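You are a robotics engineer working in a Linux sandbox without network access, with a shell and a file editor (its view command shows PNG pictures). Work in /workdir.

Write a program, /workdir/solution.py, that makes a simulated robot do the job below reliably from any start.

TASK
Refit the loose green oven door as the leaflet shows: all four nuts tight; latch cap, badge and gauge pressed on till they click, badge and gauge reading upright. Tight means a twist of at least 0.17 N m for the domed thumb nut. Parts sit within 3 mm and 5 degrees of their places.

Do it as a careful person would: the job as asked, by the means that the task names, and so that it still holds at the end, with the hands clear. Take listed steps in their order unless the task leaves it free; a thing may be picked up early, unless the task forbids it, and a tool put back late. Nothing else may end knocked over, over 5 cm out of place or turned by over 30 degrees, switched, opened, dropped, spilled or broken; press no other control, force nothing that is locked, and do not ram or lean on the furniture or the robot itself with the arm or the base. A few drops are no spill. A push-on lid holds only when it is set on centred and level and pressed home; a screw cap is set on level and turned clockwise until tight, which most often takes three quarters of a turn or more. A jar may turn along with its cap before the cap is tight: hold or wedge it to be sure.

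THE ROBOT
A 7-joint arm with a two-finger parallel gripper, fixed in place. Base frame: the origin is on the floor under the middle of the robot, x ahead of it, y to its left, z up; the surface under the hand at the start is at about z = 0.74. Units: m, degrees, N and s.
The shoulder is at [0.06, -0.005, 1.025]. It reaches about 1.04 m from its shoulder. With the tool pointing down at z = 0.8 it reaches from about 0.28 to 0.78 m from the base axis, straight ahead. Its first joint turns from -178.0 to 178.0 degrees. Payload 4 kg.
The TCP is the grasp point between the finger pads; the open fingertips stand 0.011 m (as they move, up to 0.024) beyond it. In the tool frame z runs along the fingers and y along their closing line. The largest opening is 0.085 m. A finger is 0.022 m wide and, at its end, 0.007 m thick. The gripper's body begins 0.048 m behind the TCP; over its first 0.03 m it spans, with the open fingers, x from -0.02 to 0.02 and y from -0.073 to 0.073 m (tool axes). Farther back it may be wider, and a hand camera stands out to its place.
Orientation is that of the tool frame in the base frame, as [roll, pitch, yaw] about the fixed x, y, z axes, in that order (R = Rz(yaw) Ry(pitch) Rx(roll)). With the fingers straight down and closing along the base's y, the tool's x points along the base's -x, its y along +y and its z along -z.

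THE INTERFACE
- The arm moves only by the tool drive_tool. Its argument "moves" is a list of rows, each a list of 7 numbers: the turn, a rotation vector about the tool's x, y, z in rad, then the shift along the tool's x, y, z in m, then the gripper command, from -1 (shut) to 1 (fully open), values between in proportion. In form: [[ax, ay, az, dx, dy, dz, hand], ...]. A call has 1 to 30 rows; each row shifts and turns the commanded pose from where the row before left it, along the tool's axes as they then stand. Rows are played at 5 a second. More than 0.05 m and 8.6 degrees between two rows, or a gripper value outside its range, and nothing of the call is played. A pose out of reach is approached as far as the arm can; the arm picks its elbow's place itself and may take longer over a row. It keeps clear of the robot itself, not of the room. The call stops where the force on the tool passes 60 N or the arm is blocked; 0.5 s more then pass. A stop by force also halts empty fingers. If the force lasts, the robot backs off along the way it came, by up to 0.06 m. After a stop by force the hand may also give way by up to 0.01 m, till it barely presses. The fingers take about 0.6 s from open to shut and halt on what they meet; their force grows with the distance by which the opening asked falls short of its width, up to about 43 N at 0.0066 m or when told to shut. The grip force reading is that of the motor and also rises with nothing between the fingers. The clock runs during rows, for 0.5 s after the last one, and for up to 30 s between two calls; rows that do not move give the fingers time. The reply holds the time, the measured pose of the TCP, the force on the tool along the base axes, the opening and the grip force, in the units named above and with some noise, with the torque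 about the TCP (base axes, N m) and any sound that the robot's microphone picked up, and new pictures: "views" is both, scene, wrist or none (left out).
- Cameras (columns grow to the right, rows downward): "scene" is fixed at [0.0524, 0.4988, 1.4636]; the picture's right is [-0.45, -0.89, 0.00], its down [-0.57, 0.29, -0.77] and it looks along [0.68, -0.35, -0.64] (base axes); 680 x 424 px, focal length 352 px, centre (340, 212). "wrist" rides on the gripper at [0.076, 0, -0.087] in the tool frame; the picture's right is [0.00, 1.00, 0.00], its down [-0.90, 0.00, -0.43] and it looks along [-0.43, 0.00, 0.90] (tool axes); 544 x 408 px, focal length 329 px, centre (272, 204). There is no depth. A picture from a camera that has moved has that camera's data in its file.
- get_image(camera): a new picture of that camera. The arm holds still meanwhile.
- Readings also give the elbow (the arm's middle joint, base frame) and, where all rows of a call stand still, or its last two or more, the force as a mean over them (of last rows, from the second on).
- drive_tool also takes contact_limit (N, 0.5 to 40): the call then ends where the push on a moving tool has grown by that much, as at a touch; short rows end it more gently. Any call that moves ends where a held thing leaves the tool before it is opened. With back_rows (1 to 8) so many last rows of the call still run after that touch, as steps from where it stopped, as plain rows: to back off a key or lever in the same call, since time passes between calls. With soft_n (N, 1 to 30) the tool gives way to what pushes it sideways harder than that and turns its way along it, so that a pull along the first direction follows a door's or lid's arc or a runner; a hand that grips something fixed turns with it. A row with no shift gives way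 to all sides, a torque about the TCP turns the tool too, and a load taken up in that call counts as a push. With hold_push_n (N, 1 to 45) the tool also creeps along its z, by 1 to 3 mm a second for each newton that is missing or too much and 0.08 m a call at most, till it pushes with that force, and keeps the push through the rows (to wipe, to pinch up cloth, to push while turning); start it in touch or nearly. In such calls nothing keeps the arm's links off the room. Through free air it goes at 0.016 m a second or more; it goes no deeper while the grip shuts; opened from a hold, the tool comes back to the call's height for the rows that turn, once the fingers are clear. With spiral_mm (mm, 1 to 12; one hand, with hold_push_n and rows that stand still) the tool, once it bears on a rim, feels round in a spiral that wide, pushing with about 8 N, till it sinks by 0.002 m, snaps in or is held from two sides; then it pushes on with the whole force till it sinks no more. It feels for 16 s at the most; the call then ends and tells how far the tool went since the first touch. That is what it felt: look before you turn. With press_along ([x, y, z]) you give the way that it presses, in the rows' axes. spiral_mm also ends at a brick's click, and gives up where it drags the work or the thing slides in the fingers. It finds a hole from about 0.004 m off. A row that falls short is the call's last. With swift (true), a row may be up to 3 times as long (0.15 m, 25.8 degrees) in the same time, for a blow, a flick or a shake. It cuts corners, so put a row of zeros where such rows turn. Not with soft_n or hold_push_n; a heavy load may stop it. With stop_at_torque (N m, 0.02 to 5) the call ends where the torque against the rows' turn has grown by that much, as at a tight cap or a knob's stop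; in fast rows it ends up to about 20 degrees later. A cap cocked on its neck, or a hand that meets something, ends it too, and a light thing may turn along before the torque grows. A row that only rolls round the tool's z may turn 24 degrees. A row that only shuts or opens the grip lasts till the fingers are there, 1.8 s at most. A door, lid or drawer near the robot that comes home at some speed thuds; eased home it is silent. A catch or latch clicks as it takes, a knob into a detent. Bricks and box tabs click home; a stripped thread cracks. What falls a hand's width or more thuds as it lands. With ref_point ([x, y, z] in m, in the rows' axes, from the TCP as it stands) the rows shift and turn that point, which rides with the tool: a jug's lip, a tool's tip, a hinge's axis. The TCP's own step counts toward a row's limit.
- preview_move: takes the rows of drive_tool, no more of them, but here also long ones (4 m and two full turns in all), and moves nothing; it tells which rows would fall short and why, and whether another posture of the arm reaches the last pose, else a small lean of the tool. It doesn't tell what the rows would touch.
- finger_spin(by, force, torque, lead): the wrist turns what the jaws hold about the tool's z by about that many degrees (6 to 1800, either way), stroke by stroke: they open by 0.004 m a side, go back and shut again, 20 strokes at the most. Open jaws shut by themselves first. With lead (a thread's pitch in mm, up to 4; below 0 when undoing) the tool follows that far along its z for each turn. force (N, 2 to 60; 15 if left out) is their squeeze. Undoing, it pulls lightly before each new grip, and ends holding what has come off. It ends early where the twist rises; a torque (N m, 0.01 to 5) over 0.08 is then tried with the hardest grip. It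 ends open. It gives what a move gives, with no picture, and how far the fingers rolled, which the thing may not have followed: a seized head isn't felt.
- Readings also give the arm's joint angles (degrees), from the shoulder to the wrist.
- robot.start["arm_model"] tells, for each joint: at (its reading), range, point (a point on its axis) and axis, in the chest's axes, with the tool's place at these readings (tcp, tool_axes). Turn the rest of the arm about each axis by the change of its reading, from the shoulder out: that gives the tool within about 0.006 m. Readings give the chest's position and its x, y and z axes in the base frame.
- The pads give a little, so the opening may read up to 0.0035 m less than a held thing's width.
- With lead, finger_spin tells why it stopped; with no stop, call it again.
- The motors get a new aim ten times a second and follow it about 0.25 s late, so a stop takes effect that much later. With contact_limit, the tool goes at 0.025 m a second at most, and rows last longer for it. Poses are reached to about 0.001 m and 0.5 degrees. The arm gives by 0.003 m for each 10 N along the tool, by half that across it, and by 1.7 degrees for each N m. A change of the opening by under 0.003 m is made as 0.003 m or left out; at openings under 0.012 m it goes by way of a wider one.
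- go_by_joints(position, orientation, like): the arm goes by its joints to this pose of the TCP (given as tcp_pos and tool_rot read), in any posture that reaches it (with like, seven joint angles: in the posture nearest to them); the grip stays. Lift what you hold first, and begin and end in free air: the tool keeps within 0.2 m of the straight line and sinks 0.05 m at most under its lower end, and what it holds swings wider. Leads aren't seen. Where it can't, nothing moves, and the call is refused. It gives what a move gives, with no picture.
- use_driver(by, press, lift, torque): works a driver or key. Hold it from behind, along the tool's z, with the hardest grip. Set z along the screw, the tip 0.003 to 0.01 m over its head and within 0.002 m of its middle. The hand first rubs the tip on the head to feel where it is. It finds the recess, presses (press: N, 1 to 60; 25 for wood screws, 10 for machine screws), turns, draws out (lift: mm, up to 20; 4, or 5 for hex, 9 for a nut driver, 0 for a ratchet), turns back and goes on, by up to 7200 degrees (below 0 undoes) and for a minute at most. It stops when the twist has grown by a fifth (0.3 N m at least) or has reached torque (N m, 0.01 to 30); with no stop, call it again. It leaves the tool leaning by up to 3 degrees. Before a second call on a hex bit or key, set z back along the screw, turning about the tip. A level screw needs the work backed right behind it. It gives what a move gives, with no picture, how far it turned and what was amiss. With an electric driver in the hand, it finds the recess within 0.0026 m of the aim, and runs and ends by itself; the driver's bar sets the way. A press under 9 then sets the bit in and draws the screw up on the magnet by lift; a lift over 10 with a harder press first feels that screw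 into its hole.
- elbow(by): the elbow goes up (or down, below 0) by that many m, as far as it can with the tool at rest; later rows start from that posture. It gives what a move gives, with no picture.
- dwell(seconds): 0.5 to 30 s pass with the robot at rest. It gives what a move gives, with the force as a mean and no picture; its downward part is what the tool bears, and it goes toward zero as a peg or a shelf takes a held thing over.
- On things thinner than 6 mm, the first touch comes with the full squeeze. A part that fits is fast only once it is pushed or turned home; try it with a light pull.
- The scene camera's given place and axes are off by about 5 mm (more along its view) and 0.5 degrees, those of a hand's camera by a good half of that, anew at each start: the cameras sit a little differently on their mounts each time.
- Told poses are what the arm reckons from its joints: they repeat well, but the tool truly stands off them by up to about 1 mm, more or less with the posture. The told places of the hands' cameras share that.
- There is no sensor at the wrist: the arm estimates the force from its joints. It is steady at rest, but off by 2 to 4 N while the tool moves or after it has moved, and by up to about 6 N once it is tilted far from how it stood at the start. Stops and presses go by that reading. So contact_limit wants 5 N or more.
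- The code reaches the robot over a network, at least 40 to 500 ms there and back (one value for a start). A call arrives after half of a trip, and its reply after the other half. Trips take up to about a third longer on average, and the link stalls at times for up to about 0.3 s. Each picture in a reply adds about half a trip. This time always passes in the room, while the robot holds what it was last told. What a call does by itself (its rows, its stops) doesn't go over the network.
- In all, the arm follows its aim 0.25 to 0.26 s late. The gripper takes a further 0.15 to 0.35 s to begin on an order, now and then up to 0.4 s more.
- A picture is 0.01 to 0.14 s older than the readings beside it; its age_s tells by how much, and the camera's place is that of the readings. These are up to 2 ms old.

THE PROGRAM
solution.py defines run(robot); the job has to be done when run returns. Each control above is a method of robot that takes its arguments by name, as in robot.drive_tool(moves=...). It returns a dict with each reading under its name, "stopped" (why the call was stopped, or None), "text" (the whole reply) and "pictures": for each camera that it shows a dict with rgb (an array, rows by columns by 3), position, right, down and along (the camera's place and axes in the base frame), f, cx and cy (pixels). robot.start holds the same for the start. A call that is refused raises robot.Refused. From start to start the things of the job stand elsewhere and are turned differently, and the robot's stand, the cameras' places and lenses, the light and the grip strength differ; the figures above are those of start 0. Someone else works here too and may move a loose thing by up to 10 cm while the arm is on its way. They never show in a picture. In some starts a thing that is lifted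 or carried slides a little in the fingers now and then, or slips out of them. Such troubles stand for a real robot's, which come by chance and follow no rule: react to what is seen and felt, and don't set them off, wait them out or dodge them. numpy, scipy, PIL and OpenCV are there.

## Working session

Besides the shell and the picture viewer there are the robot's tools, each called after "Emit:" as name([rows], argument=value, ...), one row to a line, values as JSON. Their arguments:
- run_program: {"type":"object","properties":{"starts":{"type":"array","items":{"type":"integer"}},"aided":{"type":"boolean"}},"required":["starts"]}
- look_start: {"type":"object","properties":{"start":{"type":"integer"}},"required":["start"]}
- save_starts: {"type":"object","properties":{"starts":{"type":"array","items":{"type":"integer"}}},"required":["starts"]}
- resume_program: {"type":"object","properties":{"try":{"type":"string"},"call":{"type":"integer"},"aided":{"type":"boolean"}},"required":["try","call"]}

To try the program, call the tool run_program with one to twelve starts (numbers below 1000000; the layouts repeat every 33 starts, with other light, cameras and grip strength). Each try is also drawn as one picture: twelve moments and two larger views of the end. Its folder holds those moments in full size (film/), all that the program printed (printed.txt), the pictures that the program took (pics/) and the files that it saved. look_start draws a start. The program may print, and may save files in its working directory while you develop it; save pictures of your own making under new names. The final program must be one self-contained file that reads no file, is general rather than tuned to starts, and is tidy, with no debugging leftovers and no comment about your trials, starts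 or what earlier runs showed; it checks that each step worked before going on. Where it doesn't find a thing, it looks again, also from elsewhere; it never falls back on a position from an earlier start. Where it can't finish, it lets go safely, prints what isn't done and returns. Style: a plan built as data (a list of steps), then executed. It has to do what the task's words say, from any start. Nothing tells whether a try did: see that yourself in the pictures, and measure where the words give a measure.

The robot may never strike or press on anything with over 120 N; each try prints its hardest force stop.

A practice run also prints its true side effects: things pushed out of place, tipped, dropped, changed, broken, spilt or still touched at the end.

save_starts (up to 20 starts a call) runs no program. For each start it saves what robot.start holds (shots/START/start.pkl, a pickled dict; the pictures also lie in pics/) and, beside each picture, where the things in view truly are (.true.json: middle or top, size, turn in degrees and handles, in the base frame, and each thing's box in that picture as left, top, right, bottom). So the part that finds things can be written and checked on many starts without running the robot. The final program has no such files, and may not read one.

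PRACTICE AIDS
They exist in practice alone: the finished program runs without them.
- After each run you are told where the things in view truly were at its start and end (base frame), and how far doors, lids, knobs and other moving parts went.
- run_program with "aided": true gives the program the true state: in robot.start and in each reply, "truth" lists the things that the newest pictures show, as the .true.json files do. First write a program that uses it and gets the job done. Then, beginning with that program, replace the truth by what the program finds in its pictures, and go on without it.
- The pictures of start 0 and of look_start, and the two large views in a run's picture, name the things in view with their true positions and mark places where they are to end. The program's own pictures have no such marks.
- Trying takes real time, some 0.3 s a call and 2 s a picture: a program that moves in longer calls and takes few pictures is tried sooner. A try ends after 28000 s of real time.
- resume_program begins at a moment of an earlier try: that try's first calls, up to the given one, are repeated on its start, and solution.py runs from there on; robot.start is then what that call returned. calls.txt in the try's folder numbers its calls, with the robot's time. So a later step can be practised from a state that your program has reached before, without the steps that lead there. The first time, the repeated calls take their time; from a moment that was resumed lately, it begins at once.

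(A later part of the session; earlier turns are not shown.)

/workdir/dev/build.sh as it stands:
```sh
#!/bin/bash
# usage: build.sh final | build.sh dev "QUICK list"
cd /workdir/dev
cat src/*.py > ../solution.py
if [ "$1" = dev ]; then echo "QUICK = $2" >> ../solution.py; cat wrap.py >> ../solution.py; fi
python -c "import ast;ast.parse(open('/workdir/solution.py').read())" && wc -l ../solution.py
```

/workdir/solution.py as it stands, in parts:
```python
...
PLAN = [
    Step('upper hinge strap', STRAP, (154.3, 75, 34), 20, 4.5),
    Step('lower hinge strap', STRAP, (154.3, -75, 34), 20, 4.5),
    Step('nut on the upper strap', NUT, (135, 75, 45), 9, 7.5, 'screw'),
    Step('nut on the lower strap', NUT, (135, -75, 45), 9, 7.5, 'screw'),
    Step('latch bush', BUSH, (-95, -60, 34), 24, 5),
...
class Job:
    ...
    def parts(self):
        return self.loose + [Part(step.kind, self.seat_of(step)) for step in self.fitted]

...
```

```bash
cd /workdir/dev; cat src/c_shapes.py src/d_views.py
```

```text
# ---------------------------------------------------------------- shapes (in mm)

def lattice(xs, ys, zs, spacing):
    axes = [np.linspace(a, b, int(np.ceil((b - a) / spacing)) + 1) for a, b in (xs, ys, zs)]
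    return np.stack(np.meshgrid(*axes), -1).reshape(-1, 3)


def circle(r, z, x=0.0, y=0.0, n=32):
    a = np.arange(n) * 2 * np.pi / n
    return np.c_[x + r * np.cos(a), y + r * np.sin(a), np.full(n, z)]


def turned(profile, x=0.0, y=0.0, n=32):
    return np.vstack([circle(r, z, x, y, n) for r, z in profile])


def oblong(x0, x1, width, z, radii, inset=0.0, y=0.0):
    (left, right), h = radii, width / 2
    corners = [(x1 - right, h - right, right), (x0 + left, h - left, left),
               (x0 + left, left - h, left), (x1 - right, right - h, right)]
    return np.array([(cx + max(r - inset, 0.05) * np.cos(a), y + cy + max(r - inset, 0.05) * np.sin(a), z)
                     for k, (cx, cy, r) in enumerate(corners) for a in (k + np.linspace(0, 1, 6)) * np.pi / 2])


def slab(x0, x1, width, z0, z1, radii, fillet, y=0.0):
    return np.vstack([oblong(x0, x1, width, z, radii, fillet * (1 - np.cos(a)), y)
                      for a in np.linspace(0, np.pi / 2, 4 if fillet > 2 else 2)
                      for z in (z0 + fillet * (1 - np.sin(a)), z1 - fillet * (1 - np.sin(a)))])


def pin(x, y, r, foot, top):
    return turned([(r, foot), (r, top - 1.1), (r - 1.1, top)], x, y, 16)


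class Rim:
    """A closed line on a thing; dark where its inside is darker than its outside."""

    def __init__(self, points, weight=1.0, dark=False):
        self.points, self.weight, self.dark = points * MM, weight, dark
        self.skin = self.points[::4]

    def ahead(self, depth):
        """Its corners, cut back to where depth is positive."""
        return self.points if depth.min() > 0 else self.points[:0]

    def line(self, pixels):
        return np.arange(len(pixels))

    def hides(self, eye, points):
        return np.zeros(len(points), bool)


class Lump(Rim):
    """A convex piece of a thing, seen by its outline."""

    def __init__(self, points, weight=1.0, dark=False):
        super().__init__(points, weight, dark)
        self.faces = np.unique(ConvexHull(self.points).equations.round(7), axis=0)
        low, high = self.points.min(0), self.points.max(0)
        skin = lattice((low[0], high[0]), (low[1], high[1]), (0, 0), 4.5 * MM)
        roof = self.faces[self.faces[:, 2] > 0.05]
        skin[:, 2] = (-(skin @ roof[:, :3].T + roof[:, 3]) / roof[:, 2]).min(1)
        self.skin = np.vstack([skin[(skin @ self.faces[:, :3].T + self.faces[:, 3]).max(1) < 0.5 * MM],
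                               self.points[self.points[:, 2] > (low[2] + high[2]) / 2 - MM][::2]])

    def ahead(self, depth):
        front, back = depth > 0, depth <= 0
        t = (depth[front, None] / (depth[front, None] - depth[back][::8]))[..., None]
        cut = self.points[front, None] * (1 - t) + self.points[back][::8] * t
        return np.vstack([self.points[front], cut[::2].reshape(-1, 3)])

    def line(self, pixels):
        return cv2.convexHull(pixels.astype(np.float32), clockwise=True, returnPoints=False)[:, 0]

    def hides(self, eye, points):
        a = self.faces[:, :3] @ eye + self.faces[:, 3] + 0.4 * MM
        b = points @ self.faces[:, :3].T + self.faces[:, 3] + 0.4 * MM
        t = a / (a - b + 1e-12)
        enter = np.where((a > 0) & (b <= 0), t, 0).max(1)
        leave = np.where((a <= 0) & (b > 0), t, 1).min(1)
        return (enter < leave) & ~((a > 0) & (b > 0)).any(1)


def hidden(shape, T, eye, points):
    eye, points = apply(inv(T), eye), apply(inv(T), points)
    return np.any([piece.hides(eye, points) for piece in shape], axis=0)


def skin(shape, T):
    """Points all over the upper side of a shape."""
    return apply(T, np.vstack([piece.skin for piece in shape]))


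def underside(shape, T):
    """The height of a shape's lowest point."""
    return min(apply(T, piece.points)[:, 2].min() for piece in shape)


LEAFLET = [Rim(np.array([(-210, 0, 0), (210, 0, 0)]), 0.3),
           *[Rim(np.array([(u, 0, 0), (u, v, z)])) for u in (-210, 210) for v, z in ((100, 198), (193, 1))]]
DOOR_BOX, DOOR_TOP, DOOR_TONE = np.array([-194.65, 194.65, -134.4, 134.4]), 34.0, -0.8
DOOR = [Lump(slab(-194.65, 194.65, 268.8, 0, DOOR_TOP, (10, 10), 9.9), 0.3, dark=True),
        Lump(slab(-180, -166, 28, DOOR_TOP, 41.3, (0.6, 0.6), 0.5, y=-60)),
        Rim(circle(23.5, 38, 25, 70)), Rim(circle(27, 38, 25, 70)),
        Lump(pin(-95, -60, 3.6, DOOR_TOP, 58)),
        *[Lump(pin(135, v, 3.0, DOOR_TOP, 54)) for v in (75, -75)],
        *[Lump(pin(102, v, 2.9, DOOR_TOP, 42)) for v in (75, -75)],
        *[Lump(pin(u, -85, 2.2, DOOR_TOP, 39.5)) for u in (-10, 60)],
        *[Lump(pin(u, 25, 2.9, DOOR_TOP, 80)) for u in (-172, -72)],
        *[Lump(pin(-173, v, 2.5, 41.3, 55)) for v in (-49, -71)]]


@dataclass(eq=False)
class Kind:
    name: str
    shape: list
    look: list                  # areas seen from above, the outline first, each with its log brightness on the table
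    width: float                # between the fingers
    height: float
    length: float = 0.0         # 0 for a round thing
    level: float = 8.0          # the height at which it has that look
    cue: float = 0.1            # how far to go by colour (the straps) or parallax (the rest) instead
    domed: bool = False         # glossy and without edges: the fingers find its middle better than the camera
    upright: object = None      # the same thing the right way up, if this is a way of lying fallen over

    def __post_init__(self):
        self.upright = self.upright or self

    @property
    def fallen(self):
        return self.upright is not self

    @property
    def turns_matter(self):
        return bool(self.length) or self.name == 'gauge'


def _kinds():
    def bar(length, width, radius):
        return oblong(-length / 2, length / 2, width, 0, (radius, radius))

    knuckle = turned([(11.2, -15), (11.2, 15)], n=24)[:, [0, 2, 1]] + (57.3, 0, 11.3)
    yield Kind('hinge strap',
               [Lump(slab(-69, 50, 22.4, 0, 11.3, (5.4, 5.4), 0.8)), Lump(knuckle),
                Rim(circle(3.75, 11.3, -52.3), dark=True), Rim(circle(3.75, 11.3, -19.3), dark=True)],
               [(bar(138, 23, 5), -0.8), (oblong(46, 69, 32, 0, (2, 2)), -0.8),
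                (circle(3.7, 0, -52.3), -1.3), (circle(3.7, 0, -19.3), -1.3)], 22.4, 22.5, 138, cue=0.5)
    yield Kind('nut', [Lump(turned([(12.3, 0), (12.4, 8.8), (10.6, 12), (6.6, 15.6), (2.6, 18)]))],
               [(circle(12.5, 0), -0.17), (circle(10, 0), -0.07), (circle(7.5, 0), 0.05)], 24.2, 18,
               cue=0.6, domed=True)
    yield Kind('latch bush',
               [Lump(turned([(10.7, 0), (10.7, 8)])), Rim(circle(10.5, 8), 0.5), Rim(circle(4.5, 8), dark=True)],
               [(circle(10.7, 0), -0.15), (circle(4.5, 0), -1.0)], 21.6, 8)
    yield Kind('latch bar',
               [Lump(slab(-65, 64, 13.5, 0, 8, (2.8, 5.2), 0.8)), Rim(circle(4.7, 8, 52.2), dark=True),
                Lump(turned([(4.8, 16), (7.7, 19.6), (7.7, 32), (5.8, 34)], 4.2), 2.0, dark=True)],
               [(bar(129, 13.5, 4), -0.05), (circle(4.7, 0, 52.2), -1.0), (circle(8, 0, 4.2), -0.6)], 13.8, 34, 130)
    yield Kind('latch cap', [Lump(turned([(10.9, 0), (11, 10.5), (7.2, 13.9), (2, 15)]), dark=True)],
               [(circle(11.3, 0), -1.1)], 22, 15, domed=True)
    yield Kind('pillar',
               [Lump(turned([(9.8, 0), (9.8, 26)])), Rim(circle(9.6, 26), 0.5), Rim(circle(3.3, 26), dark=True)],
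               [(circle(14, 0), -0.15), (circle(9.8, 0), 0.15), (circle(3.3, 0), -0.9)], 19.4, 26, level=26)
    yield Kind('handle bar',
               [Lump(slab(-66, 64.5, 19.2, 0, 10.5, (4, 8.3), 1.5)),
                Rim(circle(4.3, 10.5, -51.2), dark=True), Rim(circle(4.3, 10.5, 48.8), dark=True)],
               [(oblong(-66, 64.5, 19.2, 0, (4, 8.3)), 0.1),
                (circle(4.3, 0, -51.2), -0.9), (circle(4.3, 0, 48.8), -0.9)], 19.8, 11, 132)
    yield Kind('gauge', [Lump(turned([(21.7, 0), (22, 17.5)])), Rim(circle(20, 17))],
               [(circle(22, 0), 0.15), (circle(8, 0), 0.08)], 44, 18, level=17)
    yield Kind('badge',
               [Lump(slab(-50, 50, 28, 0, 9.7, (0.6, 0.6), 0.5)),
                Rim(oblong(-46, 46, 19.2, 9.7, (1.5, 1.5)), 0.4), Rim(oblong(-47.3, 47.3, 21.6, 9.7, (2.5, 2.5)), 0.4)],
               [(bar(100, 28, 1), 0.1), (bar(80, 8, 1), -0.15)], 28, 10, 100)
    yield Kind('hotplate lid', [Lump(turned([(15.5, 0), (15.5, 6), (10, 10), (3, 11)]))],
               [(circle(15.3, 0), 0.05)], 31, 11, cue=0.5)


def fallen(kind, tip, tone, bores=(), cue=0.1):
    """The kind tipped over by these degrees about its axes; bores are holes (x, radius) in its underside."""
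    pieces = kind.shape + [Rim(circle(r, 0, x)[::-1], dark=True) for x, r in bores]
    points = [apply(screw(turn=np.radians(tip)), piece.points) / MM for piece in pieces]
    low, high = points[0].min(0), points[0].max(0)
    middle = (low + high) / 2 * (not kind.length, 1, 0) + (0, 0, np.vstack(points)[:, 2].min())
    points = [p - middle for p in points]
    top = np.vstack(points)[:, 2].max()
    look = [(p[ConvexHull(p[:, :2]).vertices], tone) for p, piece in zip(points, pieces) if isinstance(piece, Lump)]
    look += [(p, tone - 0.8) for p, piece in zip(points, pieces) if piece.dark and p[:, 2].min() > top - 0.1]
    inverted = 180 in tip
    return Kind(kind.name, [type(piece)(p, piece.weight, piece.dark) for p, piece in zip(points, pieces)], look,
                high[1] - low[1], top, kind.length or (0.0 if inverted else high[0] - low[0]),
                round(top * (1 if inverted else 0.7)), cue, upright=kind)


STRAP, NUT, BUSH, LATCH, CAP, PILLAR, HANDLE, GAUGE, BADGE, LID = _kinds()
STRAP_ON_LEFT, STRAP_ON_RIGHT = (fallen(STRAP, (roll, 0, 0), -0.8, cue=0.5) for roll in (-90, 90))
HANDLE_ON_EDGE = fallen(HANDLE, (90, 0, 0), 0.1)
BADGE_ON_EDGE = fallen(BADGE, (90, 0, 0), 0.1)
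BADGE_INVERTED = fallen(BADGE, (180, 0, 0), 0.1, [(-35, 2.7), (35, 2.7)])
PILLAR_ON_SIDE = fallen(PILLAR, (0, 90, 0), -0.2, [(0, 3.3)], 0.35)
PILLAR_ON_SIDE.look.append((oblong(-13, 13, 10, 0, (1, 1)), 0.3))
BUSH_ON_SIDE = fallen(BUSH, (0, 90, 0), -0.15)
NUT_ON_SIDE = fallen(NUT, (0, 90, 0), -0.05, [(0, 3.3)], 0.6)
NUT_INVERTED = fallen(NUT, (0, 180, 0), 0.0, [(0, 3.3)])
CAP_ON_SIDE = fallen(CAP, (0, 90, 0), -1.1, [(0, 4.7)])
CAP_INVERTED = fallen(CAP, (0, 180, 0), -0.9, [(0, 4.7)])


# ---------------------------------------------------------------- pictures

def finger_tip(opening):
    """How far the fingertips stand beyond the TCP."""
    return np.sqrt((57.1 * MM) ** 2 - (opening / 2 - 5 * MM) ** 2) - 32.8 * MM


def finger_pieces(opening):
    """Convex pieces, in the tool frame, that cover both fingers."""
    y, z = opening / 2 / MM, finger_tip(opening) / MM
    pad = [(12, y - 1, z + 2.5), (12, y + 9, z + 2.5), (12, y - 1, z - 38), (12, y + 9, z - 38)]
    back = [(9, y + 5, z - 3), (9, y + 14, z - 6), (15, y + 30, z - 36), (15, y + 2, z - 42)]
    links = [(20, y + 2, z - 38), (20, y + 32, z - 38), (20, y / 2 + 58, z - 62), (20, y / 2 + 58, -80), (20, 6, -66)]
    return [np.array([(sx * a, side * b, c) for a, b, c in piece for sx in (1, -1)]) * MM
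            for piece in (pad, back, links) for side in (1, -1)]


class View:
    """A picture with its camera's pose."""

    def __init__(self, picture, mount=np.eye(4), tool=None, opening=None):
        self.rgb = cv2.GaussianBlur(picture['rgb'].astype(np.float32), (0, 0), 0.7)
        self.f, self.centre = picture['f'], np.array([picture['cx'], picture['cy']]) - 0.5
        axes = np.transpose([picture['right'], picture['down'], picture['along']])
        self.told = screw(picture['position'], Rot.from_matrix(axes).as_rotvec())
        self.pose, self.tool = self.told @ mount, tool
        self.gx, self.gy = cv2.Scharr(self.rgb, -1, 1, 0) / 32, cv2.Scharr(self.rgb, -1, 0, 1) / 32
        self.free = np.pad(np.ones(np.subtract(self.rgb.shape[:2], 6), np.uint8), 3)
        for piece in finger_pieces(opening) if tool is not None else []:
            cv2.fillConvexPoly(self.free, cv2.convexHull(self.project(apply(tool, piece)).round().astype(np.int32)), 0)

    def project(self, points):
        q = apply(inv(self.pose), points)
        return (self.f * q[..., :2] / np.maximum(q[..., 2:], 5 * MM) + self.centre).astype(np.float32)

    def sample(self, image, pixels, how=cv2.INTER_LINEAR):
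        if pixels.ndim == 3:
            return cv2.remap(image, pixels.astype(np.float32), None, how)
        return self.sample(image, pixels[None], how)[0]

    def sees(self, pixels):
        return self.sample(self.free, pixels, cv2.INTER_NEAREST) > 0

    def edges(self, shape, T, blockers=()):
        """The shape's visible edges: points on it, their pixels and outward normals, weights, darkness."""
        found, camera = [], inv(self.pose) @ T
        for piece in shape:
            corners = piece.ahead(apply(camera, piece.points)[:, 2] - 35 * MM)
            if len(corners) < 2:
                continue
            pixels = self.project(apply(T, corners))
            i = piece.line(pixels)
            j = np.roll(i, -1)
            sides = pixels[j] - pixels[i]
            lengths = norm(sides, axis=1) + 1e-9
            ends = np.r_[0, np.cumsum(lengths)]
            s = np.arange(1.0, min(ends[-1], 12000), 2.0)
            k = np.searchsorted(ends, s, 'right') - 1
            depth, t = apply(camera, corners)[:, 2], (s - ends[k]) / lengths[k]
            t = (t * depth[i[k]] / (t * depth[i[k]] + (1 - t) * depth[j[k]]))[:, None]
            found.append(np.c_[corners[i[k]] * (1 - t) + corners[j[k]] * t, sides[k][:, ::-1] * (-1, 1) / lengths[k, None],
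                               np.full((len(k), 2), (piece.weight, piece.dark))])
        found = np.vstack(found + [np.zeros((0, 7))])
        if len(found):
            found = found[self.sees(self.project(apply(T, found[:, :3])))]
        for other, place in [(shape, T), *blockers]:
            found = found[~hidden(other, place, self.pose[:3, 3], apply(T, found[:, :3]))]
        return found[:, :3], self.project(apply(T, found[:, :3])), found[:, 3:5], found[:, 5], found[:, 6] > 0

    def peaks(self, pixels, normals, dark, reach):
        """Offsets along the normals at which the picture has an edge, and how clear each is."""
        offsets = np.arange(-reach - 0.5, reach + 0.6, 0.5)
        at = pixels[:, None] + offsets[None, :, None] * normals[:, None]
        gx, gy = (self.sample(g, at, cv2.INTER_CUBIC) for g in (self.gx, self.gy))
        nx, ny = normals[:, 0, None, None], normals[:, 1, None, None]
        across, along = gx * nx + gy * ny, ((gy * nx - gx * ny) ** 2).mean(2)[:, 1:-1]
        steep = np.sqrt((across ** 2).mean(2)) * ~(dark[:, None] & (across.sum(2) < 0))
        before, here, after = steep[:, :-2], steep[:, 1:-1], steep[:, 2:]
        top = (here > before) & (here >= after)
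        offsets = offsets[1:-1] + 0.25 * top * (after - before) / np.where(top, 2 * here - before - after, 1)
        clear = top * here / (2 + here / 2 + steep.max(1, keepdims=True) / 2)
        return offsets, clear * (here ** 2 / (here ** 2 + along + 1e-6)) ** 2

    def flow(self, points, normals):
        """How far edges at these points move along their normals as the points shift and turn (mm, mrad)."""
        q = apply(inv(self.pose), points)
        slope = self.f / q[:, 2:] * np.c_[normals, -(normals * q[:, :2]).sum(1) / q[:, 2]]
        return np.c_[slope, np.cross(q, slope)] * MM


def carried_over(T):
    """Turns a small shift and turn in a frame into the same motion in the frame's parent."""
    R, p = T[:3, :3], T[:3, 3]
    return np.block([[R, np.cross(p, R.T).T], [np.zeros((3, 3)), R]])


def settle(terms, stiffness, start, sigma):
    """Robust least squares over edges that each have several candidates; returns the step and the match."""
    x, match = np.zeros(len(stiffness)), 0.0
    for _ in range(12):
        H, b, best, total = np.diag(stiffness), -stiffness * start, 0.0, 40.0
        for columns, J, offsets, clear, weights in terms:
            liking = clear * np.exp(-(offsets - (J @ x[columns])[:, None]) ** 2 / (2 * sigma ** 2))
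            H[np.ix_(columns, columns)] += (J.T * (weights * liking.sum(1))) @ J
            b[columns] += J.T @ (weights * (liking * offsets).sum(1))
            best, total = best + weights @ liking.max(1), total + weights.sum()
        x, match = np.linalg.solve(H, b), best / total
    return x, match


FIXED = 1e7
LYING = np.array([0.02, 0.02, FIXED, FIXED, FIXED, 0.001])
ROUGH, FINE = [(7, 3.5), (5, 2.0), (3, 1.2), (3, 0.8)], [(4, 1.8), (3, 1.1), (3, 0.8)]


def fit(shape, T, views, passes=FINE, stiffness=LYING, blockers=()):
    """Moves the shape onto the edges in the views; returns its pose and how well it matches (0 to 1)."""
    moved, match = np.zeros(6), 0.0
    for reach, sigma in passes:
        terms = []
        for view in views:
            points, pixels, normals, weights, dark = view.edges(shape, T, blockers)
            if len(points):
                J = view.flow(apply(T, points), normals) @ carried_over(inv(view.pose) @ T)
                terms.append((np.arange(6), J, *view.peaks(pixels, normals, dark, reach), weights))
        step, match = settle(terms, stiffness, moved, sigma)
        T, moved = T @ screw(step[:3] * MM, step[3:] * MM), moved + step
    return T, match


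def calibrate(views, door):
    """Fits the door and the hand camera's error on its mount together; returns both, and the match."""
    state = np.zeros(12 + 6 * len(views))
    stiffness = np.r_[LYING, [0.3] * 3, [0.1] * 3, np.tile([40.0] * 3 + [10.0] * 3, len(views))]
    for reach, sigma in [(10, 5), (8, 3.5), (5, 2), (4, 1.3), (3, 0.9), (3, 0.7)]:
        terms = []
        for i, view in enumerate(views):
            points, pixels, normals, weights, dark = view.edges(DOOR, door)
            if len(points):
                flow = view.flow(apply(door, points), normals)
                J = np.c_[flow @ carried_over(inv(view.pose) @ door), -flow, -flow]
                terms.append((np.r_[:12, 12 + 6 * i:18 + 6 * i], J, *view.peaks(pixels, normals, dark, reach), weights))
        step, match = settle(terms, stiffness, state, sigma)
        state += step
        door = door @ screw(step[:3] * MM, step[3:6] * MM)
        for view, own in zip(views, state[12:].reshape(-1, 6) + state[6:12]):
            view.pose = view.told @ screw(own[:3] * MM, own[3:] * MM)
    return door, screw(state[6:9] * MM, state[9:12] * MM), match
```

```bash
cd /workdir/dev; cat src/e_finding.py src/f_grips.py
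```

```text
# ---------------------------------------------------------------- finding things

def grid(frame, box, cell, height):
    u, v = np.meshgrid(np.arange(box[0], box[1], cell), np.arange(box[2], box[3], cell))
    return apply(frame, np.dstack([u, v, np.full(u.shape, height)]) * MM)


def within(frame, box, points):
    x, y, _ = np.moveaxis(apply(inv(frame), points), -1, 0) / MM
    return (box[0] < x) & (x < box[1]) & (box[2] < y) & (y < box[3])


def blur(image, sigma):
    return cv2.GaussianBlur(image, (0, 0), sigma)


def greenness(views, points):
    """How much greener than the light things round them the points of a level plane look (0 to 1)."""
    green, seen = np.zeros((2, *points.shape[:2]), np.float32)
    for view in views:
        rgb = blur(view.rgb, 1.0) + 8
        tint, light, pixels = np.log(rgb[..., 1] / rgb[..., 0]), rgb.mean(2), view.project(points)
        tint -= np.median(tint[light >= np.percentile(light, 75)])
        green += view.sample(np.clip((tint - 0.03) / 0.12, 0, 1), pixels) * view.sees(pixels)
        seen += view.sees(pixels)
    return np.where(seen > 0, green / np.maximum(seen, 1), 0.3).astype(np.float32)


def spot_door(views, centre, reach, cell):
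    """The door's rough pose near centre, by its colour, with its long edge facing the robot."""
    points = grid(pose((*centre[:2], TABLE)), (-reach, reach, -reach, reach), cell, DOOR_TOP - 6)
    green = greenness(views, points)
    x, y = np.meshgrid(*[np.arange(-(280 // cell), 280 // cell + 1) * cell] * 2)
    best = -1.0, None
    for yaw in np.arange(0, 180, 1.5):
        c, s = np.cos(np.radians(yaw)), np.sin(np.radians(yaw))
        outside = np.maximum(abs(x * c + y * s) - 195, abs(y * c - x * s) - 135)
        body = np.clip(0.5 - outside / cell, 0, 1)
        border = (1 - body) * (outside < 24)
        match = cv2.filter2D(green, -1, body / body.sum() - 0.6 * border / border.sum())
        if match.max() > best[0]:
            best = match.max(), pose((*points.reshape(-1, 3)[match.argmax(), :2], TABLE), yaw)
    match, door = best
    return door @ pose(yaw=0 if door[:3, 1] @ (door[:3, 3] - SHOULDER) > 0 else 180), match


def spot_leaflet(views, door):
    """The pose of the leaflet that leans behind the door."""
    fits = [fit(LEAFLET, door @ pose((u * MM, 0.165, 0)), views, [(12, 6), (6, 3), (3, 1.2)], LYING / 4)
            for u in range(-100, 101, 20)]
    return max(fits, key=lambda found: found[1])[0]


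def flattened(views, points, fine, coarse, area=True):
    """Each view's local contrast within an area of a level plane, and its weight there."""
    contrast, weights = np.zeros((2, len(views), *points.shape[:2]), np.float32)
    for i, view in enumerate(views):
        pixels, ray = view.project(points), view.pose[:3, 3] - points
        seen = cv2.erode((view.sees(pixels) & area).astype(np.float32), None)
        light = np.log(view.sample(view.rgb, pixels).mean(2) + 10) * seen
        contrast[i] = blur(light, fine) / (blur(seen, fine) + 1e-6) - blur(light, coarse) / (blur(seen, coarse) + 1e-6)
        weights[i] = seen * (ray[..., 2] / norm(ray, axis=2)) ** 3
    return contrast, weights


def relief(views, points, area):
    """Local contrast on a level plane, averaged over the views."""
    contrast, weights = flattened(views, points, 0.4, 12, area)
    return (contrast.clip(-0.3, 0.3) * weights ** 2).sum(0) / ((weights ** 2).sum(0) + 0.02)


def parallax(views, points):
    """How much the views disagree about a level plane: they do where a thing stands on it."""
    contrast, weights = flattened(views, points, 1.3, 5)
    contrast, total = contrast.clip(-0.2, 0.2), weights.sum(0) + 1e-6
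    mean = (contrast * weights).sum(0) / total
    spread = ((contrast - mean) ** 2 * weights).sum(0) / (total - (weights ** 2).sum(0) / total + 1e-3)
    return np.sqrt(blur(spread, 2) / (0.15 * blur(mean ** 2, 2) + 4e-4)).clip(0, 2.5) / 2.5


def likeness(kind, ground):
    """What relief and a cue show of a kind with its shadow on a ground that bright, and the window for them."""
    half = int(max(kind.length, kind.width) / 2) + 18
    light, body = np.zeros((2, 8 * half + 4, 8 * half + 4), np.float32)
    for area, tone in kind.look:
        for image, value in ((light, tone - ground), (body, 1.0)):
            cv2.fillConvexPoly(image, ((area[:, :2] + half) * 4 + 1.5).round().astype(np.int32), value)
    gap = cv2.distanceTransform((body == 0).astype(np.uint8), cv2.DIST_L2, 5) / 4
    light -= 0.33 * np.exp(-gap / 6) * (gap > 0)
    light, gap = (cv2.resize(image, None, fx=0.25, fy=0.25, interpolation=cv2.INTER_AREA) for image in (light, gap))
    light = blur(light, 1.0) - cv2.GaussianBlur(light, (0, 0), 12, borderType=cv2.BORDER_CONSTANT)
    return light.clip(-0.3, 0.3), 0.7 * (1 - gap / 7).clip(0, 1), ((15 - gap) / 4).clip(0, 1)


def correlation(image, pattern, window):
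    window = window / window.sum()
    pattern = pattern - (pattern * window).sum()
    shared, mean, square = (cv2.filter2D(part, -1, kernel, borderType=cv2.BORDER_REPLICATE)
                            for part, kernel in ((image, pattern * window), (image, window), (image ** 2, window)))
    own = (pattern ** 2 * window).sum()
    return shared / np.sqrt(own * (np.maximum(square - mean ** 2, 0) + 0.1 * own))


def candidates(kind, maps, allowed, frame, box, ground):
    """The poses within the box at which the maps (relief and a cue) look most like the kind, and how much."""
    cell, images = 1 + int(kind.length // 50), likeness(kind, ground)
    maps, half = [blur(image, 0.5 * cell)[::cell, ::cell] for image in maps], len(images[0]) // 2
    images, scores = [blur(image, 0.5 * cell) for image in images], []
    yaws = np.arange(0, 360, 15 / cell) if kind.length else [0.0]
    for yaw in yaws:
        back = pose((half, half, 0), -yaw) @ np.diag([cell, cell, 1, 1]) @ pose((-(half // cell), -(half // cell), 0))
        light, body, window = (cv2.warpAffine(image, back[:2, [0, 1, 3]], (2 * (half // cell) + 1,) * 2,
                                              flags=cv2.INTER_LINEAR | cv2.WARP_INVERSE_MAP) for image in images)
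        share = 0.6 * (kind.upright is not STRAP) if ground else kind.cue
        scores.append((1 - share) * correlation(maps[0], light, window).clip(0.25, 1)
                      + share * correlation(maps[1], body, window))
    best, turn, found = np.where(allowed[::cell, ::cell], np.max(scores, 0), -1.0), np.argmax(scores, 0), []
    while len(found) < (5 if kind.length else 10) and best.max() > 0.2:
        row, column = np.unravel_index(best.argmax(), best.shape)
        where = np.array([box[0] + column * cell, box[2] + row * cell, 0]) * MM
        found.append((frame @ pose(where, yaws[turn[row, column]]), float(best.max())))
        cv2.circle(best, (int(column), int(row)), int(max(14, kind.length / 4) / cell), -1.0, -1)
    return found


def ink(kind):
    """The print on the gauge or the badge, at four cells a mm."""
    image = np.zeros((161, 161) if kind is GAUGE else (65, 353), np.uint8)

    def cell(x, y):
        return round(4 * x) + image.shape[1] // 2, round(4 * y) + image.shape[0] // 2

    def write(text, edges, bottom, top):
        for letter, left, right in zip(text, edges, edges[1:]):
            glyph = cv2.putText(np.zeros((90, 90), np.uint8), letter, (12, 70), cv2.FONT_HERSHEY_TRIPLEX, 2, 255, 6)
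            x, y, w, h = cv2.boundingRect(glyph)
            (x0, y0), (x1, y1) = cell(left + 0.3, bottom), cell(right - 0.3, top)
            image[y0:y1, x0:x1] = cv2.resize(glyph[y:y + h, x:x + w][::-1], (x1 - x0, y1 - y0),
                                             interpolation=cv2.INTER_AREA)

    if kind is BADGE:
        write('CAPSTOWELL', (-40.3, -32.3, -23.7, -16.5, -10.2, -2.5, 5.8, 17, 24.8, 32.6, 40.3), -4, 4)
    else:
        write('OVEN', (-8, -3.8, -0.1, 3.3, 7.3), -13.3, -9.5)
        for i, angle in enumerate(np.radians(np.arange(202.5, -23, -22.5))):
            way = np.array([np.cos(angle), np.sin(angle)])
            cv2.line(image, cell(*way * (15 if i % 2 else 12.7)), cell(*way * 18), 200, 2, cv2.LINE_AA)
        cv2.line(image, cell(0, -2.2), cell(-17, -6.7), 255, 3, cv2.LINE_AA)
        cv2.circle(image, cell(0, -2.2), 9, 255, -1, cv2.LINE_AA)
        cv2.fillConvexPoly(image, np.array([cell(-3.2, 7.2), cell(3, 7.2), cell(0, 11.5)]), 220, cv2.LINE_AA)
    return image.astype(np.float32) / 255


def read_print(kind, T, view):
    """Turns the gauge's or the badge's pose so that its print is upright; also tells how well that shows."""
    pattern = ink(kind)
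    pattern = blur(pattern, 8) - blur(pattern, 2)
    (rows, columns), level = np.array(pattern.shape) // 2, 17 if kind is GAUGE else 9.7
    y, x = np.mgrid[-rows:rows + 1, -columns:columns + 1]
    face = np.hypot(x, y) < 75 if kind is GAUGE else abs(y) < 26
    box = np.array([-columns - 6, columns + 6.5, -rows - 6, rows + 6.5]) / 4
    light = np.log(view.rgb[..., 1] + 10)

    def match(yaw):
        pixels = view.project(grid(T @ pose(yaw=yaw), box, 0.25, level))
        flat = view.sample(light, pixels)
        flat = (flat - blur(flat, 8)) * view.sees(pixels)
        shared, square = (cv2.matchTemplate(a, b.astype(np.float32), cv2.TM_CCORR)
                          for a, b in ((flat, pattern * face), (flat ** 2, face)))
        return float((shared / np.sqrt((square.clip(0) + 1e-3) * (pattern[face] ** 2).sum())).max())

    yaw = max(range(0, 360, 4 if kind is GAUGE else 180), key=match)
    if kind is GAUGE:
        yaw = max(yaw + np.arange(-3, 3.1, 0.5), key=match)
    return T @ pose(yaw=yaw), match(yaw)


@dataclass(eq=False)
class Part:
    kind: Kind
    pose: np.ndarray
    score: float = 0.0
    tumbled: bool = False       # it may lie otherwise than its kind says

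    @property
    def on_door(self):
        return self.pose[2, 3] > TABLE + 10 * MM

    def spine(self):
        half = max(self.kind.length - self.kind.width, 0) / 2 * MM
        return apply(self.pose, np.linspace((-half, 0, 0), (half, 0, 0), 15))

    def overlaps(self, other):
        gaps = norm((self.spine()[:, None] - other.spine())[..., :2], axis=2)
        return gaps.min() < (self.kind.width + other.kind.width) * 0.4 * MM


def outline(kind, T):
    """The kind's shape as it shows at that pose: nothing is darker than the door."""
    if T[2, 3] < TABLE + 10 * MM:
        return kind.shape
    return [Lump(piece.points / MM, piece.weight) if isinstance(piece, Lump) and piece.dark else piece
            for piece in kind.shape]


def hollowness(shape, T, views):
    """How much darker than its rim the clearest of a shape's holes looks."""
    contrasts = [0.0]
    for view, piece in itertools.product(views, shape):
        rim = apply(T, piece.points)
        if piece.dark and not isinstance(piece, Lump) and not hidden(shape, T, view.pose[:3, 3], rim).any():
            inner, outer = (view.sample(view.rgb, view.project(rim * size + rim.mean(0) * (1 - size))).mean(1) + 8
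                            for size in (0.5, 1.6))
            contrasts.append(np.percentile(np.log(outer / inner), 25))
    return max(contrasts)


def sightings(kinds, views, frame, box, allowed, blockers):
    """Parts of these kinds that may lie within the box on the frame's level, the table's or the door's."""
    on_door, floor, found = frame[2, 3] > TABLE + 10 * MM, grid(frame, box, 1.0, 0), []
    area = within(frame, DOOR_BOX - (-8, 8, -8, 8), floor) | (not on_door)
    reliefs = {level: relief(views, grid(frame, box, 1.0, level), area) for level in {kind.level for kind in kinds}}
    standing, green = parallax(views, floor), greenness(views, grid(frame, box, 1.0, 8))
    for kind in kinds:
        cue = 1 - green if on_door else green if kind.upright is STRAP else standing
        for T, likely in candidates(kind, (reliefs[kind.level], cue), allowed, frame, box, DOOR_TONE * on_door):
            near = [view for view in views if view.sees(view.project(T[None, :3, 3]))[0]]
            fitted, match = max((fit(outline(kind, T), T @ pose(yaw=yaw), near, ROUGH, blockers=blockers)
                                 for yaw in ((0, 180) if kind.length else (0,))), key=lambda one: one[1])
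            found.append(Part(kind, T if kind is NUT else fitted, likely + match))
    return found


# ---------------------------------------------------------------- grips

@dataclass
class Hold:
    """A place to take a part by (mm)."""
    x: float                    # along the part
    width: float
    low: float                  # the fingertips over the part's underside
    cost: float = 0.0
    round: bool = False
    fits: bool = True           # good for fitting the part, not only for moving it
    turn: tuple = None          # of a fallen part, in degrees about its axes, from which it comes to rest upright
    becomes: Kind = None        # or comes to rest this way, to be turned once more


HOLDS = {
    STRAP: [Hold(-4, 22.4, 2), Hold(-16, 22.4, 2, 4), Hold(8, 22.4, 2, 4), Hold(24, 22.4, 2, 4, fits=False),
            Hold(-30, 22.4, 2, 15, fits=False)],
    LATCH: [Hold(38, 13.5, 1.5), Hold(28, 13.5, 1.5, 4), Hold(-20, 13.5, 1.5, 6, fits=False),
            Hold(4.2, 15.4, 18, 6, round=True, fits=False)],
    HANDLE: [Hold(x, 19.2, 2, abs(x) / 3, fits=abs(x) < 20) for x in (0, -15, 15, -35, 35)],
    BADGE: [Hold(x, 28, 2, abs(x) / 2, fits=abs(x) < 20) for x in (0, -8, 8, -28, 28)],
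    NUT: [Hold(0, 24.2, 2, round=True)],
    BUSH: [Hold(0, 21.4, 1.5, round=True)],
    CAP: [Hold(0, 22, 2.5, round=True)],
    PILLAR: [Hold(0, 19.4, 8, round=True)],
    GAUGE: [Hold(0, 44, 7, round=True)],
    LID: [],
    STRAP_ON_LEFT: [Hold(x, 11.3, 17, abs(x) / 4, turn=(50, 0, 0)) for x in (5, -15, 25)],
    STRAP_ON_RIGHT: [Hold(x, 11.3, 17, abs(x) / 4, turn=(-50, 0, 0)) for x in (5, -15, 25)],
    HANDLE_ON_EDGE: [Hold(x, 10.5, 10, abs(x) / 4, turn=(roll, 0, 0)) for x in (0, -25, 25) for roll in (-50, 50)],
    BADGE_ON_EDGE: [Hold(x, 9.7, 18, abs(x) / 4, turn=(-50, 0, 0)) for x in (0, -20, 20)],
    BADGE_INVERTED: [Hold(36 * end, 28, 1.5, turn=(0, -105 * end, 0)) for end in (1, -1)],
    PILLAR_ON_SIDE: [Hold(3 * end, 19.4, 1.5, turn=(0, -85 * end, 0)) for end in (1, -1)],
    BUSH_ON_SIDE: [Hold(3 * end, 21.4, 1.5, turn=(0, -75 * end, 0)) for end in (1, -1)],
    NUT_ON_SIDE: [Hold(-1, 24.2, 2, turn=(0, -80, 0))],
    CAP_ON_SIDE: [Hold(0, 22, 2, turn=(0, -80, 0))],
    NUT_INVERTED: [Hold(0, 24.2, 7, round=True, turn=(0, pitch, 0), becomes=NUT_ON_SIDE) for pitch in (-90, 90)],
    CAP_INVERTED: [Hold(0, 22, 5, round=True, turn=(0, pitch, 0), becomes=CAP_ON_SIDE) for pitch in (-90, 90)]}
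KINDS = list(HOLDS)

# Places where the shut fingertips can bear on a long part to slide it.
TOPS = {kind: [Hold(x, 0, top, abs(x) / 10, round=True, fits=False) for x in xs] for kind, top, xs in (
    (STRAP, 11.3, (-36, -4, 28)), (LATCH, 8, (-45, -25, 30)), (HANDLE, 10.5, (-30, 0, 30)), (BADGE, 9.7, (-30, 0, 30)))}

# What stands about (mm): the leaflet in its own frame; the model kitchen's walls and units and the room's wall.
LEAFLET_FOOT = (-216, 216, -6, 260)
LEAFLET_SHEET = np.vstack([lattice((-213, 213), (v, v), (2 * v + 8,) * 2, 14) for v in range(-4, 135, 5)]) * MM
NEIGHBOURS = [(406, 560, 132, 151, 204), (436, 560, 88, 104, 140), (441, 560, 73, 160, 27), (474, 540, -180, -35, 76),
              (-480, 480, 372, 372, 430)]
DOOR_FACE = lattice(DOOR_BOX[:2], DOOR_BOX[2:], (DOOR_TOP, DOOR_TOP), 4.5) * MM
SURROUNDINGS = np.vstack([lattice(box[:2], box[2:4], (5, box[4]), 19) for box in NEIGHBOURS]) * MM


def hand_boxes(width, opening):
    """Boxes (mm: x from, x to, half of y, z from, z to) round the fingers, the hand, its camera and the wrist."""
    y, tip = opening / 2 / MM, finger_tip(width) / MM
    return np.array([(-11, 11, y + 7.5, tip - 38, tip), (-11, 11, y + 14.4, tip - 40, tip - 6),
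                     (-13, 13, y + 20, tip - 50, tip - 34), (-20, 20, y + 28, -70, tip - 42),
                     (-38, 38, max(y + 31, 62), -100, -62), (0, 95, 48, -120, -72), (-50, 50, 50, -360, -95)])


def lowest(tool, width):
    """The height of the hand's lowest corner as it lets go of a part that wide, less a margin behind the fingers."""
    boxes, (x, y, z, height) = hand_boxes(width, width + RELEASE) * MM, tool[2]
    corners = (boxes[:, :2] * x).min(1) - boxes[:, 2] * abs(y) + (boxes[:, 3:] * z).min(1)
    return height + min(corners[:4].min(), corners[4:].min() - 14 * MM)


def clearance(tool, width, opening, points, load=()):
    """The least distance (mm) from the points to the hand and to a load's box."""
    boxes = np.vstack([hand_boxes(width, opening), *load])
    x, y, z = apply(inv(tool), points[norm(points[:, :2] - tool[:2, 3], axis=1) < 0.27]).T[..., None] / MM
    beyond = np.array([np.maximum(boxes[:, 0] - x, x - boxes[:, 1]), abs(y) - boxes[:, 2],
                       np.maximum(boxes[:, 3] - z, z - boxes[:, 4])])
    return (norm(beyond.clip(0), axis=0) + beyond.max(0).clip(None, 0)).min(initial=100.0)


@dataclass
class Grip:
    tool: np.ndarray
    opening: float
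    hold: Hold
    fits: bool                  # the part can go from this grip straight onto its seat
    swing: float = 0.0          # a first shut, then this turn and a second shut, bring a domed part to the middle
    laid: np.ndarray = None     # how the tool stands when a fallen part has been turned
    room: float = 0.0           # mm between the hand and the nearest obstacle
    hover: float = 0.04         # the height over the grip at which the open hand is clear of everything

    @property
    def ajar(self):
        return (self.hold.width + 11) * MM

    def squared(self, part):
        """The part's pose once the fingers have shut on it."""
        level = pose(self.tool[:3, 3], tilt_and_yaw(self.tool)[1])
        spot = inv(level) @ part.pose @ pose((self.hold.x * MM, 0, 0))
        yaw = heading(spot) if self.hold.round else 180 * round(heading(spot) / 180)
        return level @ pose(spot[:3, 3] * (1, 0, 1), yaw) @ pose((-self.hold.x * MM, 0, 0))


def grips(part, holds, seat):
    """All the grips on a lying part that are in reach, each with its cost."""
    stances = [(lean, 0) for lean in (0, *range(-45 if part.kind.fallen else -35, -5, 5), *range(10, 46, 5))]
    stances += [] if part.kind.length else [(0, -6), (0, 6)]
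    for hold in holds:
        turns = [(yaw, 0) for yaw in range(0, 360, 15)] if hold.round else [
            (heading(part.pose) + end + skew, skew) for end in (0, 180) for skew in range(-20, 21, 10)]
        for (yaw, skew), (lean, aside), higher in itertools.product(turns, stances, (0, 3)):
            tilt, laid = np.radians(lean), None
            low = hold.low + higher + (11 - 9 * abs(np.sin(2 * tilt))) * abs(np.sin(tilt))
            tool = (downward(apply(part.pose, (hold.x * MM, 0, low * MM)), yaw, lean)
                    @ pose(((aside + 9 * np.sin(2 * tilt)) * MM, 0, -finger_tip(hold.width * MM))))
            if not reachable(tool):
                continue
            fits = hold.fits and not (lean or aside or skew or higher or hold.turn)
            cost = hold.cost + abs(lean) / 2 + abs(aside) + abs(skew) + 3 * higher + strain(tool)
            if hold.turn:
                axes = pose(yaw=yaw if hold.round else heading(part.pose) + skew)
                turn = axes @ screw(turn=np.radians(hold.turn)) @ inv(axes)
                fall = (underside(part.kind.shape, turn @ part.pose) - lowest(turn @ tool, hold.width * MM)) / MM
                laid = turn @ tool if fall < 12 else None
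                cost += 90 if laid is None else 2 * max(fall, 0) + 15 * norm(tilt_and_yaw(laid)[0]) ** 2
            if fits and part.kind.turns_matter:
                seated = seat @ inv(part.pose) @ tool
                fits, cost = reachable(seated), cost + min(strain(seated), 30)
            span = (hold.width + 22 * abs(np.sin(np.radians(skew)))) / np.cos(np.radians(skew))
            if fits and part.kind.domed:
                fits, swing = False, 90 * np.sign(winding(tool) or 1)
                yield cost, Grip(tool, (span + 20) * MM, hold, True, swing)
            for margin, extra in ((18, 0), (11, 8), (6, 20)):
                yield cost + extra + 30 * (not fits), Grip(tool, min((span + margin) * MM, OPEN), hold, fits, laid=laid)


def plan_grip(part, holds, seat, obstacles, failed):
    """The best grip on a lying part: upright and square if it can be, clear of obstacles, unlike those that failed."""
    obstacles = obstacles[(norm(obstacles[:, :2] - part.pose[:2, 3], axis=1) < 0.25)
                          & (obstacles[:, 2] > part.pose[2, 3] + 3 * MM)]
    tall, least, best = obstacles[obstacles[:, 2] > TABLE + 0.1], np.inf, None
    for cost, grip in sorted(grips(part, holds, seat), key=lambda option: option[0]):
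        if cost >= least:
            break
        width = grip.hold.width * MM
        room = min(clearance(grip.tool @ pose(yaw=yaw), width, grip.ajar if yaw else grip.opening, obstacles)
                   for yaw in set(np.linspace(0, grip.swing, 7)))
        if room > -6 and grip.tool[2, 2] > -0.99:
            room = min(room, *[clearance(raised(grip.tool, up * MM), width, grip.opening, obstacles)
                               for up in (12, 24, 36, 50)])
        if room <= -6:
            continue
        headroom = min(clearance(within_reach(raised(grip.tool, up)), OPEN, OPEN, tall) for up in (0, 0.04, 0.1))
        cost += max(14 - room, 0) + 15 * max(2.5 - room, 0) + 3 * max(15 - headroom, 0)
        cost += 40 * sum(close(grip.tool, tool, 10, 17) for tool in failed)
        if headroom > 2 and cost < least:
            least, best, grip.room = cost, grip, room
    while best and best.hover < 0.1 and clearance(raised(best.tool, best.hover), OPEN, OPEN, obstacles) < 6:
        best.hover += 0.015
    return best


def plan_slide(part, obstacles, free):
    """The shift that takes a lying part into the open and within easy reach."""
    height = obstacles[:, 2] - part.pose[2, 3]
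    tree, spine = cKDTree(obstacles[(3 * MM < height) & (height < 60 * MM), :2]), part.spine()

    def worth(shift):
        gaps = [tree.query((spine + shift * t)[:, :2])[0].min() / MM - part.kind.width / 2 for t in np.linspace(0, 1, 13)]
        radius = norm((part.pose[:3, 3] + shift - SHOULDER)[:2]) / MM
        barred = min(gaps) < min(gaps[0] - 1, 9) or not free(spine + shift).all()
        return min(gaps[-1], 35) - max(radius - 700, 360 - radius, 0) / 2 - norm(shift) / MM / 20 - 1000 * barred

    return max(np.vstack([circle(r * MM, 0, n=24) for r in (20, 40, 70, 100, 130)]), key=worth)
```

```bash
cd /workdir/dev; cat > src/a0_head.py <<'EOF'
"""Refits the loose oven door: hinge straps, latch, handle, heat gauge and name badge, as the leaflet shows.

The fixed camera gives a first guess of the door; a tour with the hand's camera fixes it and finds the loose parts.
Each step of PLAN then takes a part, sets it on its pins, screws it tight or presses it till it clicks, and checks
the result by touch, sound or sight. A part that has moved, slipped or fallen over is looked for and taken anew.
Poses are 4 x 4 matrices in metres; shapes, seats and clearances are in mm.
"""
EOF
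ls src; ./build.sh dev "[]"; head -12 ../solution.py; cat wrap.py; awk 'length>120' src/*.py | wc -l
```

```text
a0_head.py
a_geometry.py
b_arm.py
c_shapes.py
d_views.py
e_finding.py
f_grips.py
g_job.py
1708 ../solution.py
"""Refits the loose oven door: hinge straps, latch, handle, heat gauge and name badge, as the leaflet shows.

The fixed camera gives a first guess of the door; a tour with the hand's camera fixes it and finds the loose parts.
Each step of PLAN then takes a part, sets it on its pins, screws it tight or presses it till it clicks, and checks
the result by touch, sound or sight. A part that has moved, slipped or fallen over is looked for and taken anew.
Poses are 4 x 4 matrices in metres; shapes, seats and clearances are in mm.
"""
import itertools
import re
from dataclasses import dataclass

import cv2


# ======== development wrapper
import pickle, time, traceback, sys
_run, _LOG, _JOB = run, [], []
_F = open('log.txt', 'w')
def _say(*a): print(*a, file=_F, flush=True)
def _strip(r):
    r = {k: v for k, v in r.items() if k != 'arm_model'}
    if r.get('pictures'):
        r['pictures'] = {c: {**p, 'rgb': cv2.imencode('.png', p['rgb'])[1]} for c, p in r['pictures'].items()}
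    return r
_PLAIN = {'t','tcp_pos','tool_rot','force','ft_torque','grip_width','grip_force','stopped','text','pictures','truth','joint angles','elbow','chest position','chest axes','mean force','arm_model',"joints allow a turn about the tool's z of"}
class _Spy:
    def __init__(self, robot):
        self.r, self.Refused, self.start = robot, robot.Refused, robot.start
        _LOG.append(dict(name='start', reply=_strip(robot.start)))
    def __getattr__(self, name):
        def call(**kw):
            if name == 'finger_spin' and QUICK and _JOB[0].step is not None and PLAN.index(_JOB[0].step) in QUICK:
                r = dict(self.r.finger_spin(**{**kw, 'by': 300})); r['stopped'] = 'twist (quick)'; r['fingers rolled'] = 2150
            else:
                r = getattr(self.r, name)(**kw)
            j = _JOB[0]; f = sys._getframe(1); stack = []
            while f: stack.append(f.f_code.co_name); f = f.f_back
            stack = [s for s in stack if hasattr(Job, s) and s not in ('look', 'carry_out')]
            _LOG.append(dict(name=name, kw=kw, reply=_strip(r), where=stack[:1], step=j.step and PLAN.index(j.step), door=j.door, mount=j.mount,
                             in_hand=j.in_hand if j.held else None, loose=[(p.kind.name, p.pose) for p in j.loose]))
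            if 'tcp_pos' in r:
                p = np.array(r['tcp_pos']) if j.door is None else apply(inv(j.door), r['tcp_pos'])
                _say('  #%d %.0fs %s %s%s uvz %s F %s w %.1f J %s %s %s' % (len(_LOG) - 1, r['t'], stack[:1], name if name != 'drive_tool' else len(kw['moves']),
                     {k: v for k, v in kw.items() if k not in ('moves', 'position', 'orientation', 'like')} or '', (p * 1000).round(1).tolist(), np.round(r['force']).astype(int).tolist(), r['grip_width'] * 1000,
                     [round(a) for a in r['joint angles']], r['stopped'] or '', {k: v for k, v in r.items() if k not in _PLAIN} or ''))
            return r
        return call
_init, _carry, _fit, _read = Job.__init__, Job.carry_out, fit, read_print
def _new_init(self, robot): _JOB.append(self); self.step = None; _init(self, robot)
def _new_carry(self, step):
    self.step = step; _say('==', PLAN.index(step), step.what, 'real %.0f' % (time.time() - _T0)); _carry(self, step)
def fit(shape, T, views, *a, **k):
    U, m = _fit(shape, T, views, *a, **k); who = sys._getframe(1).f_code.co_name
    if who == '<genexpr>': who = sys._getframe(2).f_code.co_name
    if hasattr(Job, who):
        e = inv(T) @ U
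        _LOG[-1].setdefault('fits', []).append((who, T, U, m))
        _say('     fit', who, '%.2f' % m, (e[:3, 3] * 1000).round(1).tolist(), np.degrees(turn_of(e)).round(1).tolist())
    return U, m
def read_print(kind, T, view):
    U, m = _read(kind, T, view); _say('     print %.2f turn %.1f' % (m, heading(inv(T) @ U))); return U, m
_print = print
def print(*a, **k):
    _print(*a, **k)
    if 'file' not in k: _print('!!', *a, file=_F, flush=True)
Job.__init__, Job.carry_out = _new_init, _new_carry
def run(robot):
    global _T0
    _T0 = time.time()
    try: _run(_Spy(robot))
    except Exception: print(traceback.format_exc()[-900:])
    finally:
        pickle.dump(_LOG, open('log.pkl', 'wb')); _say('real %.0f' % (time.time() - _T0))
6
```

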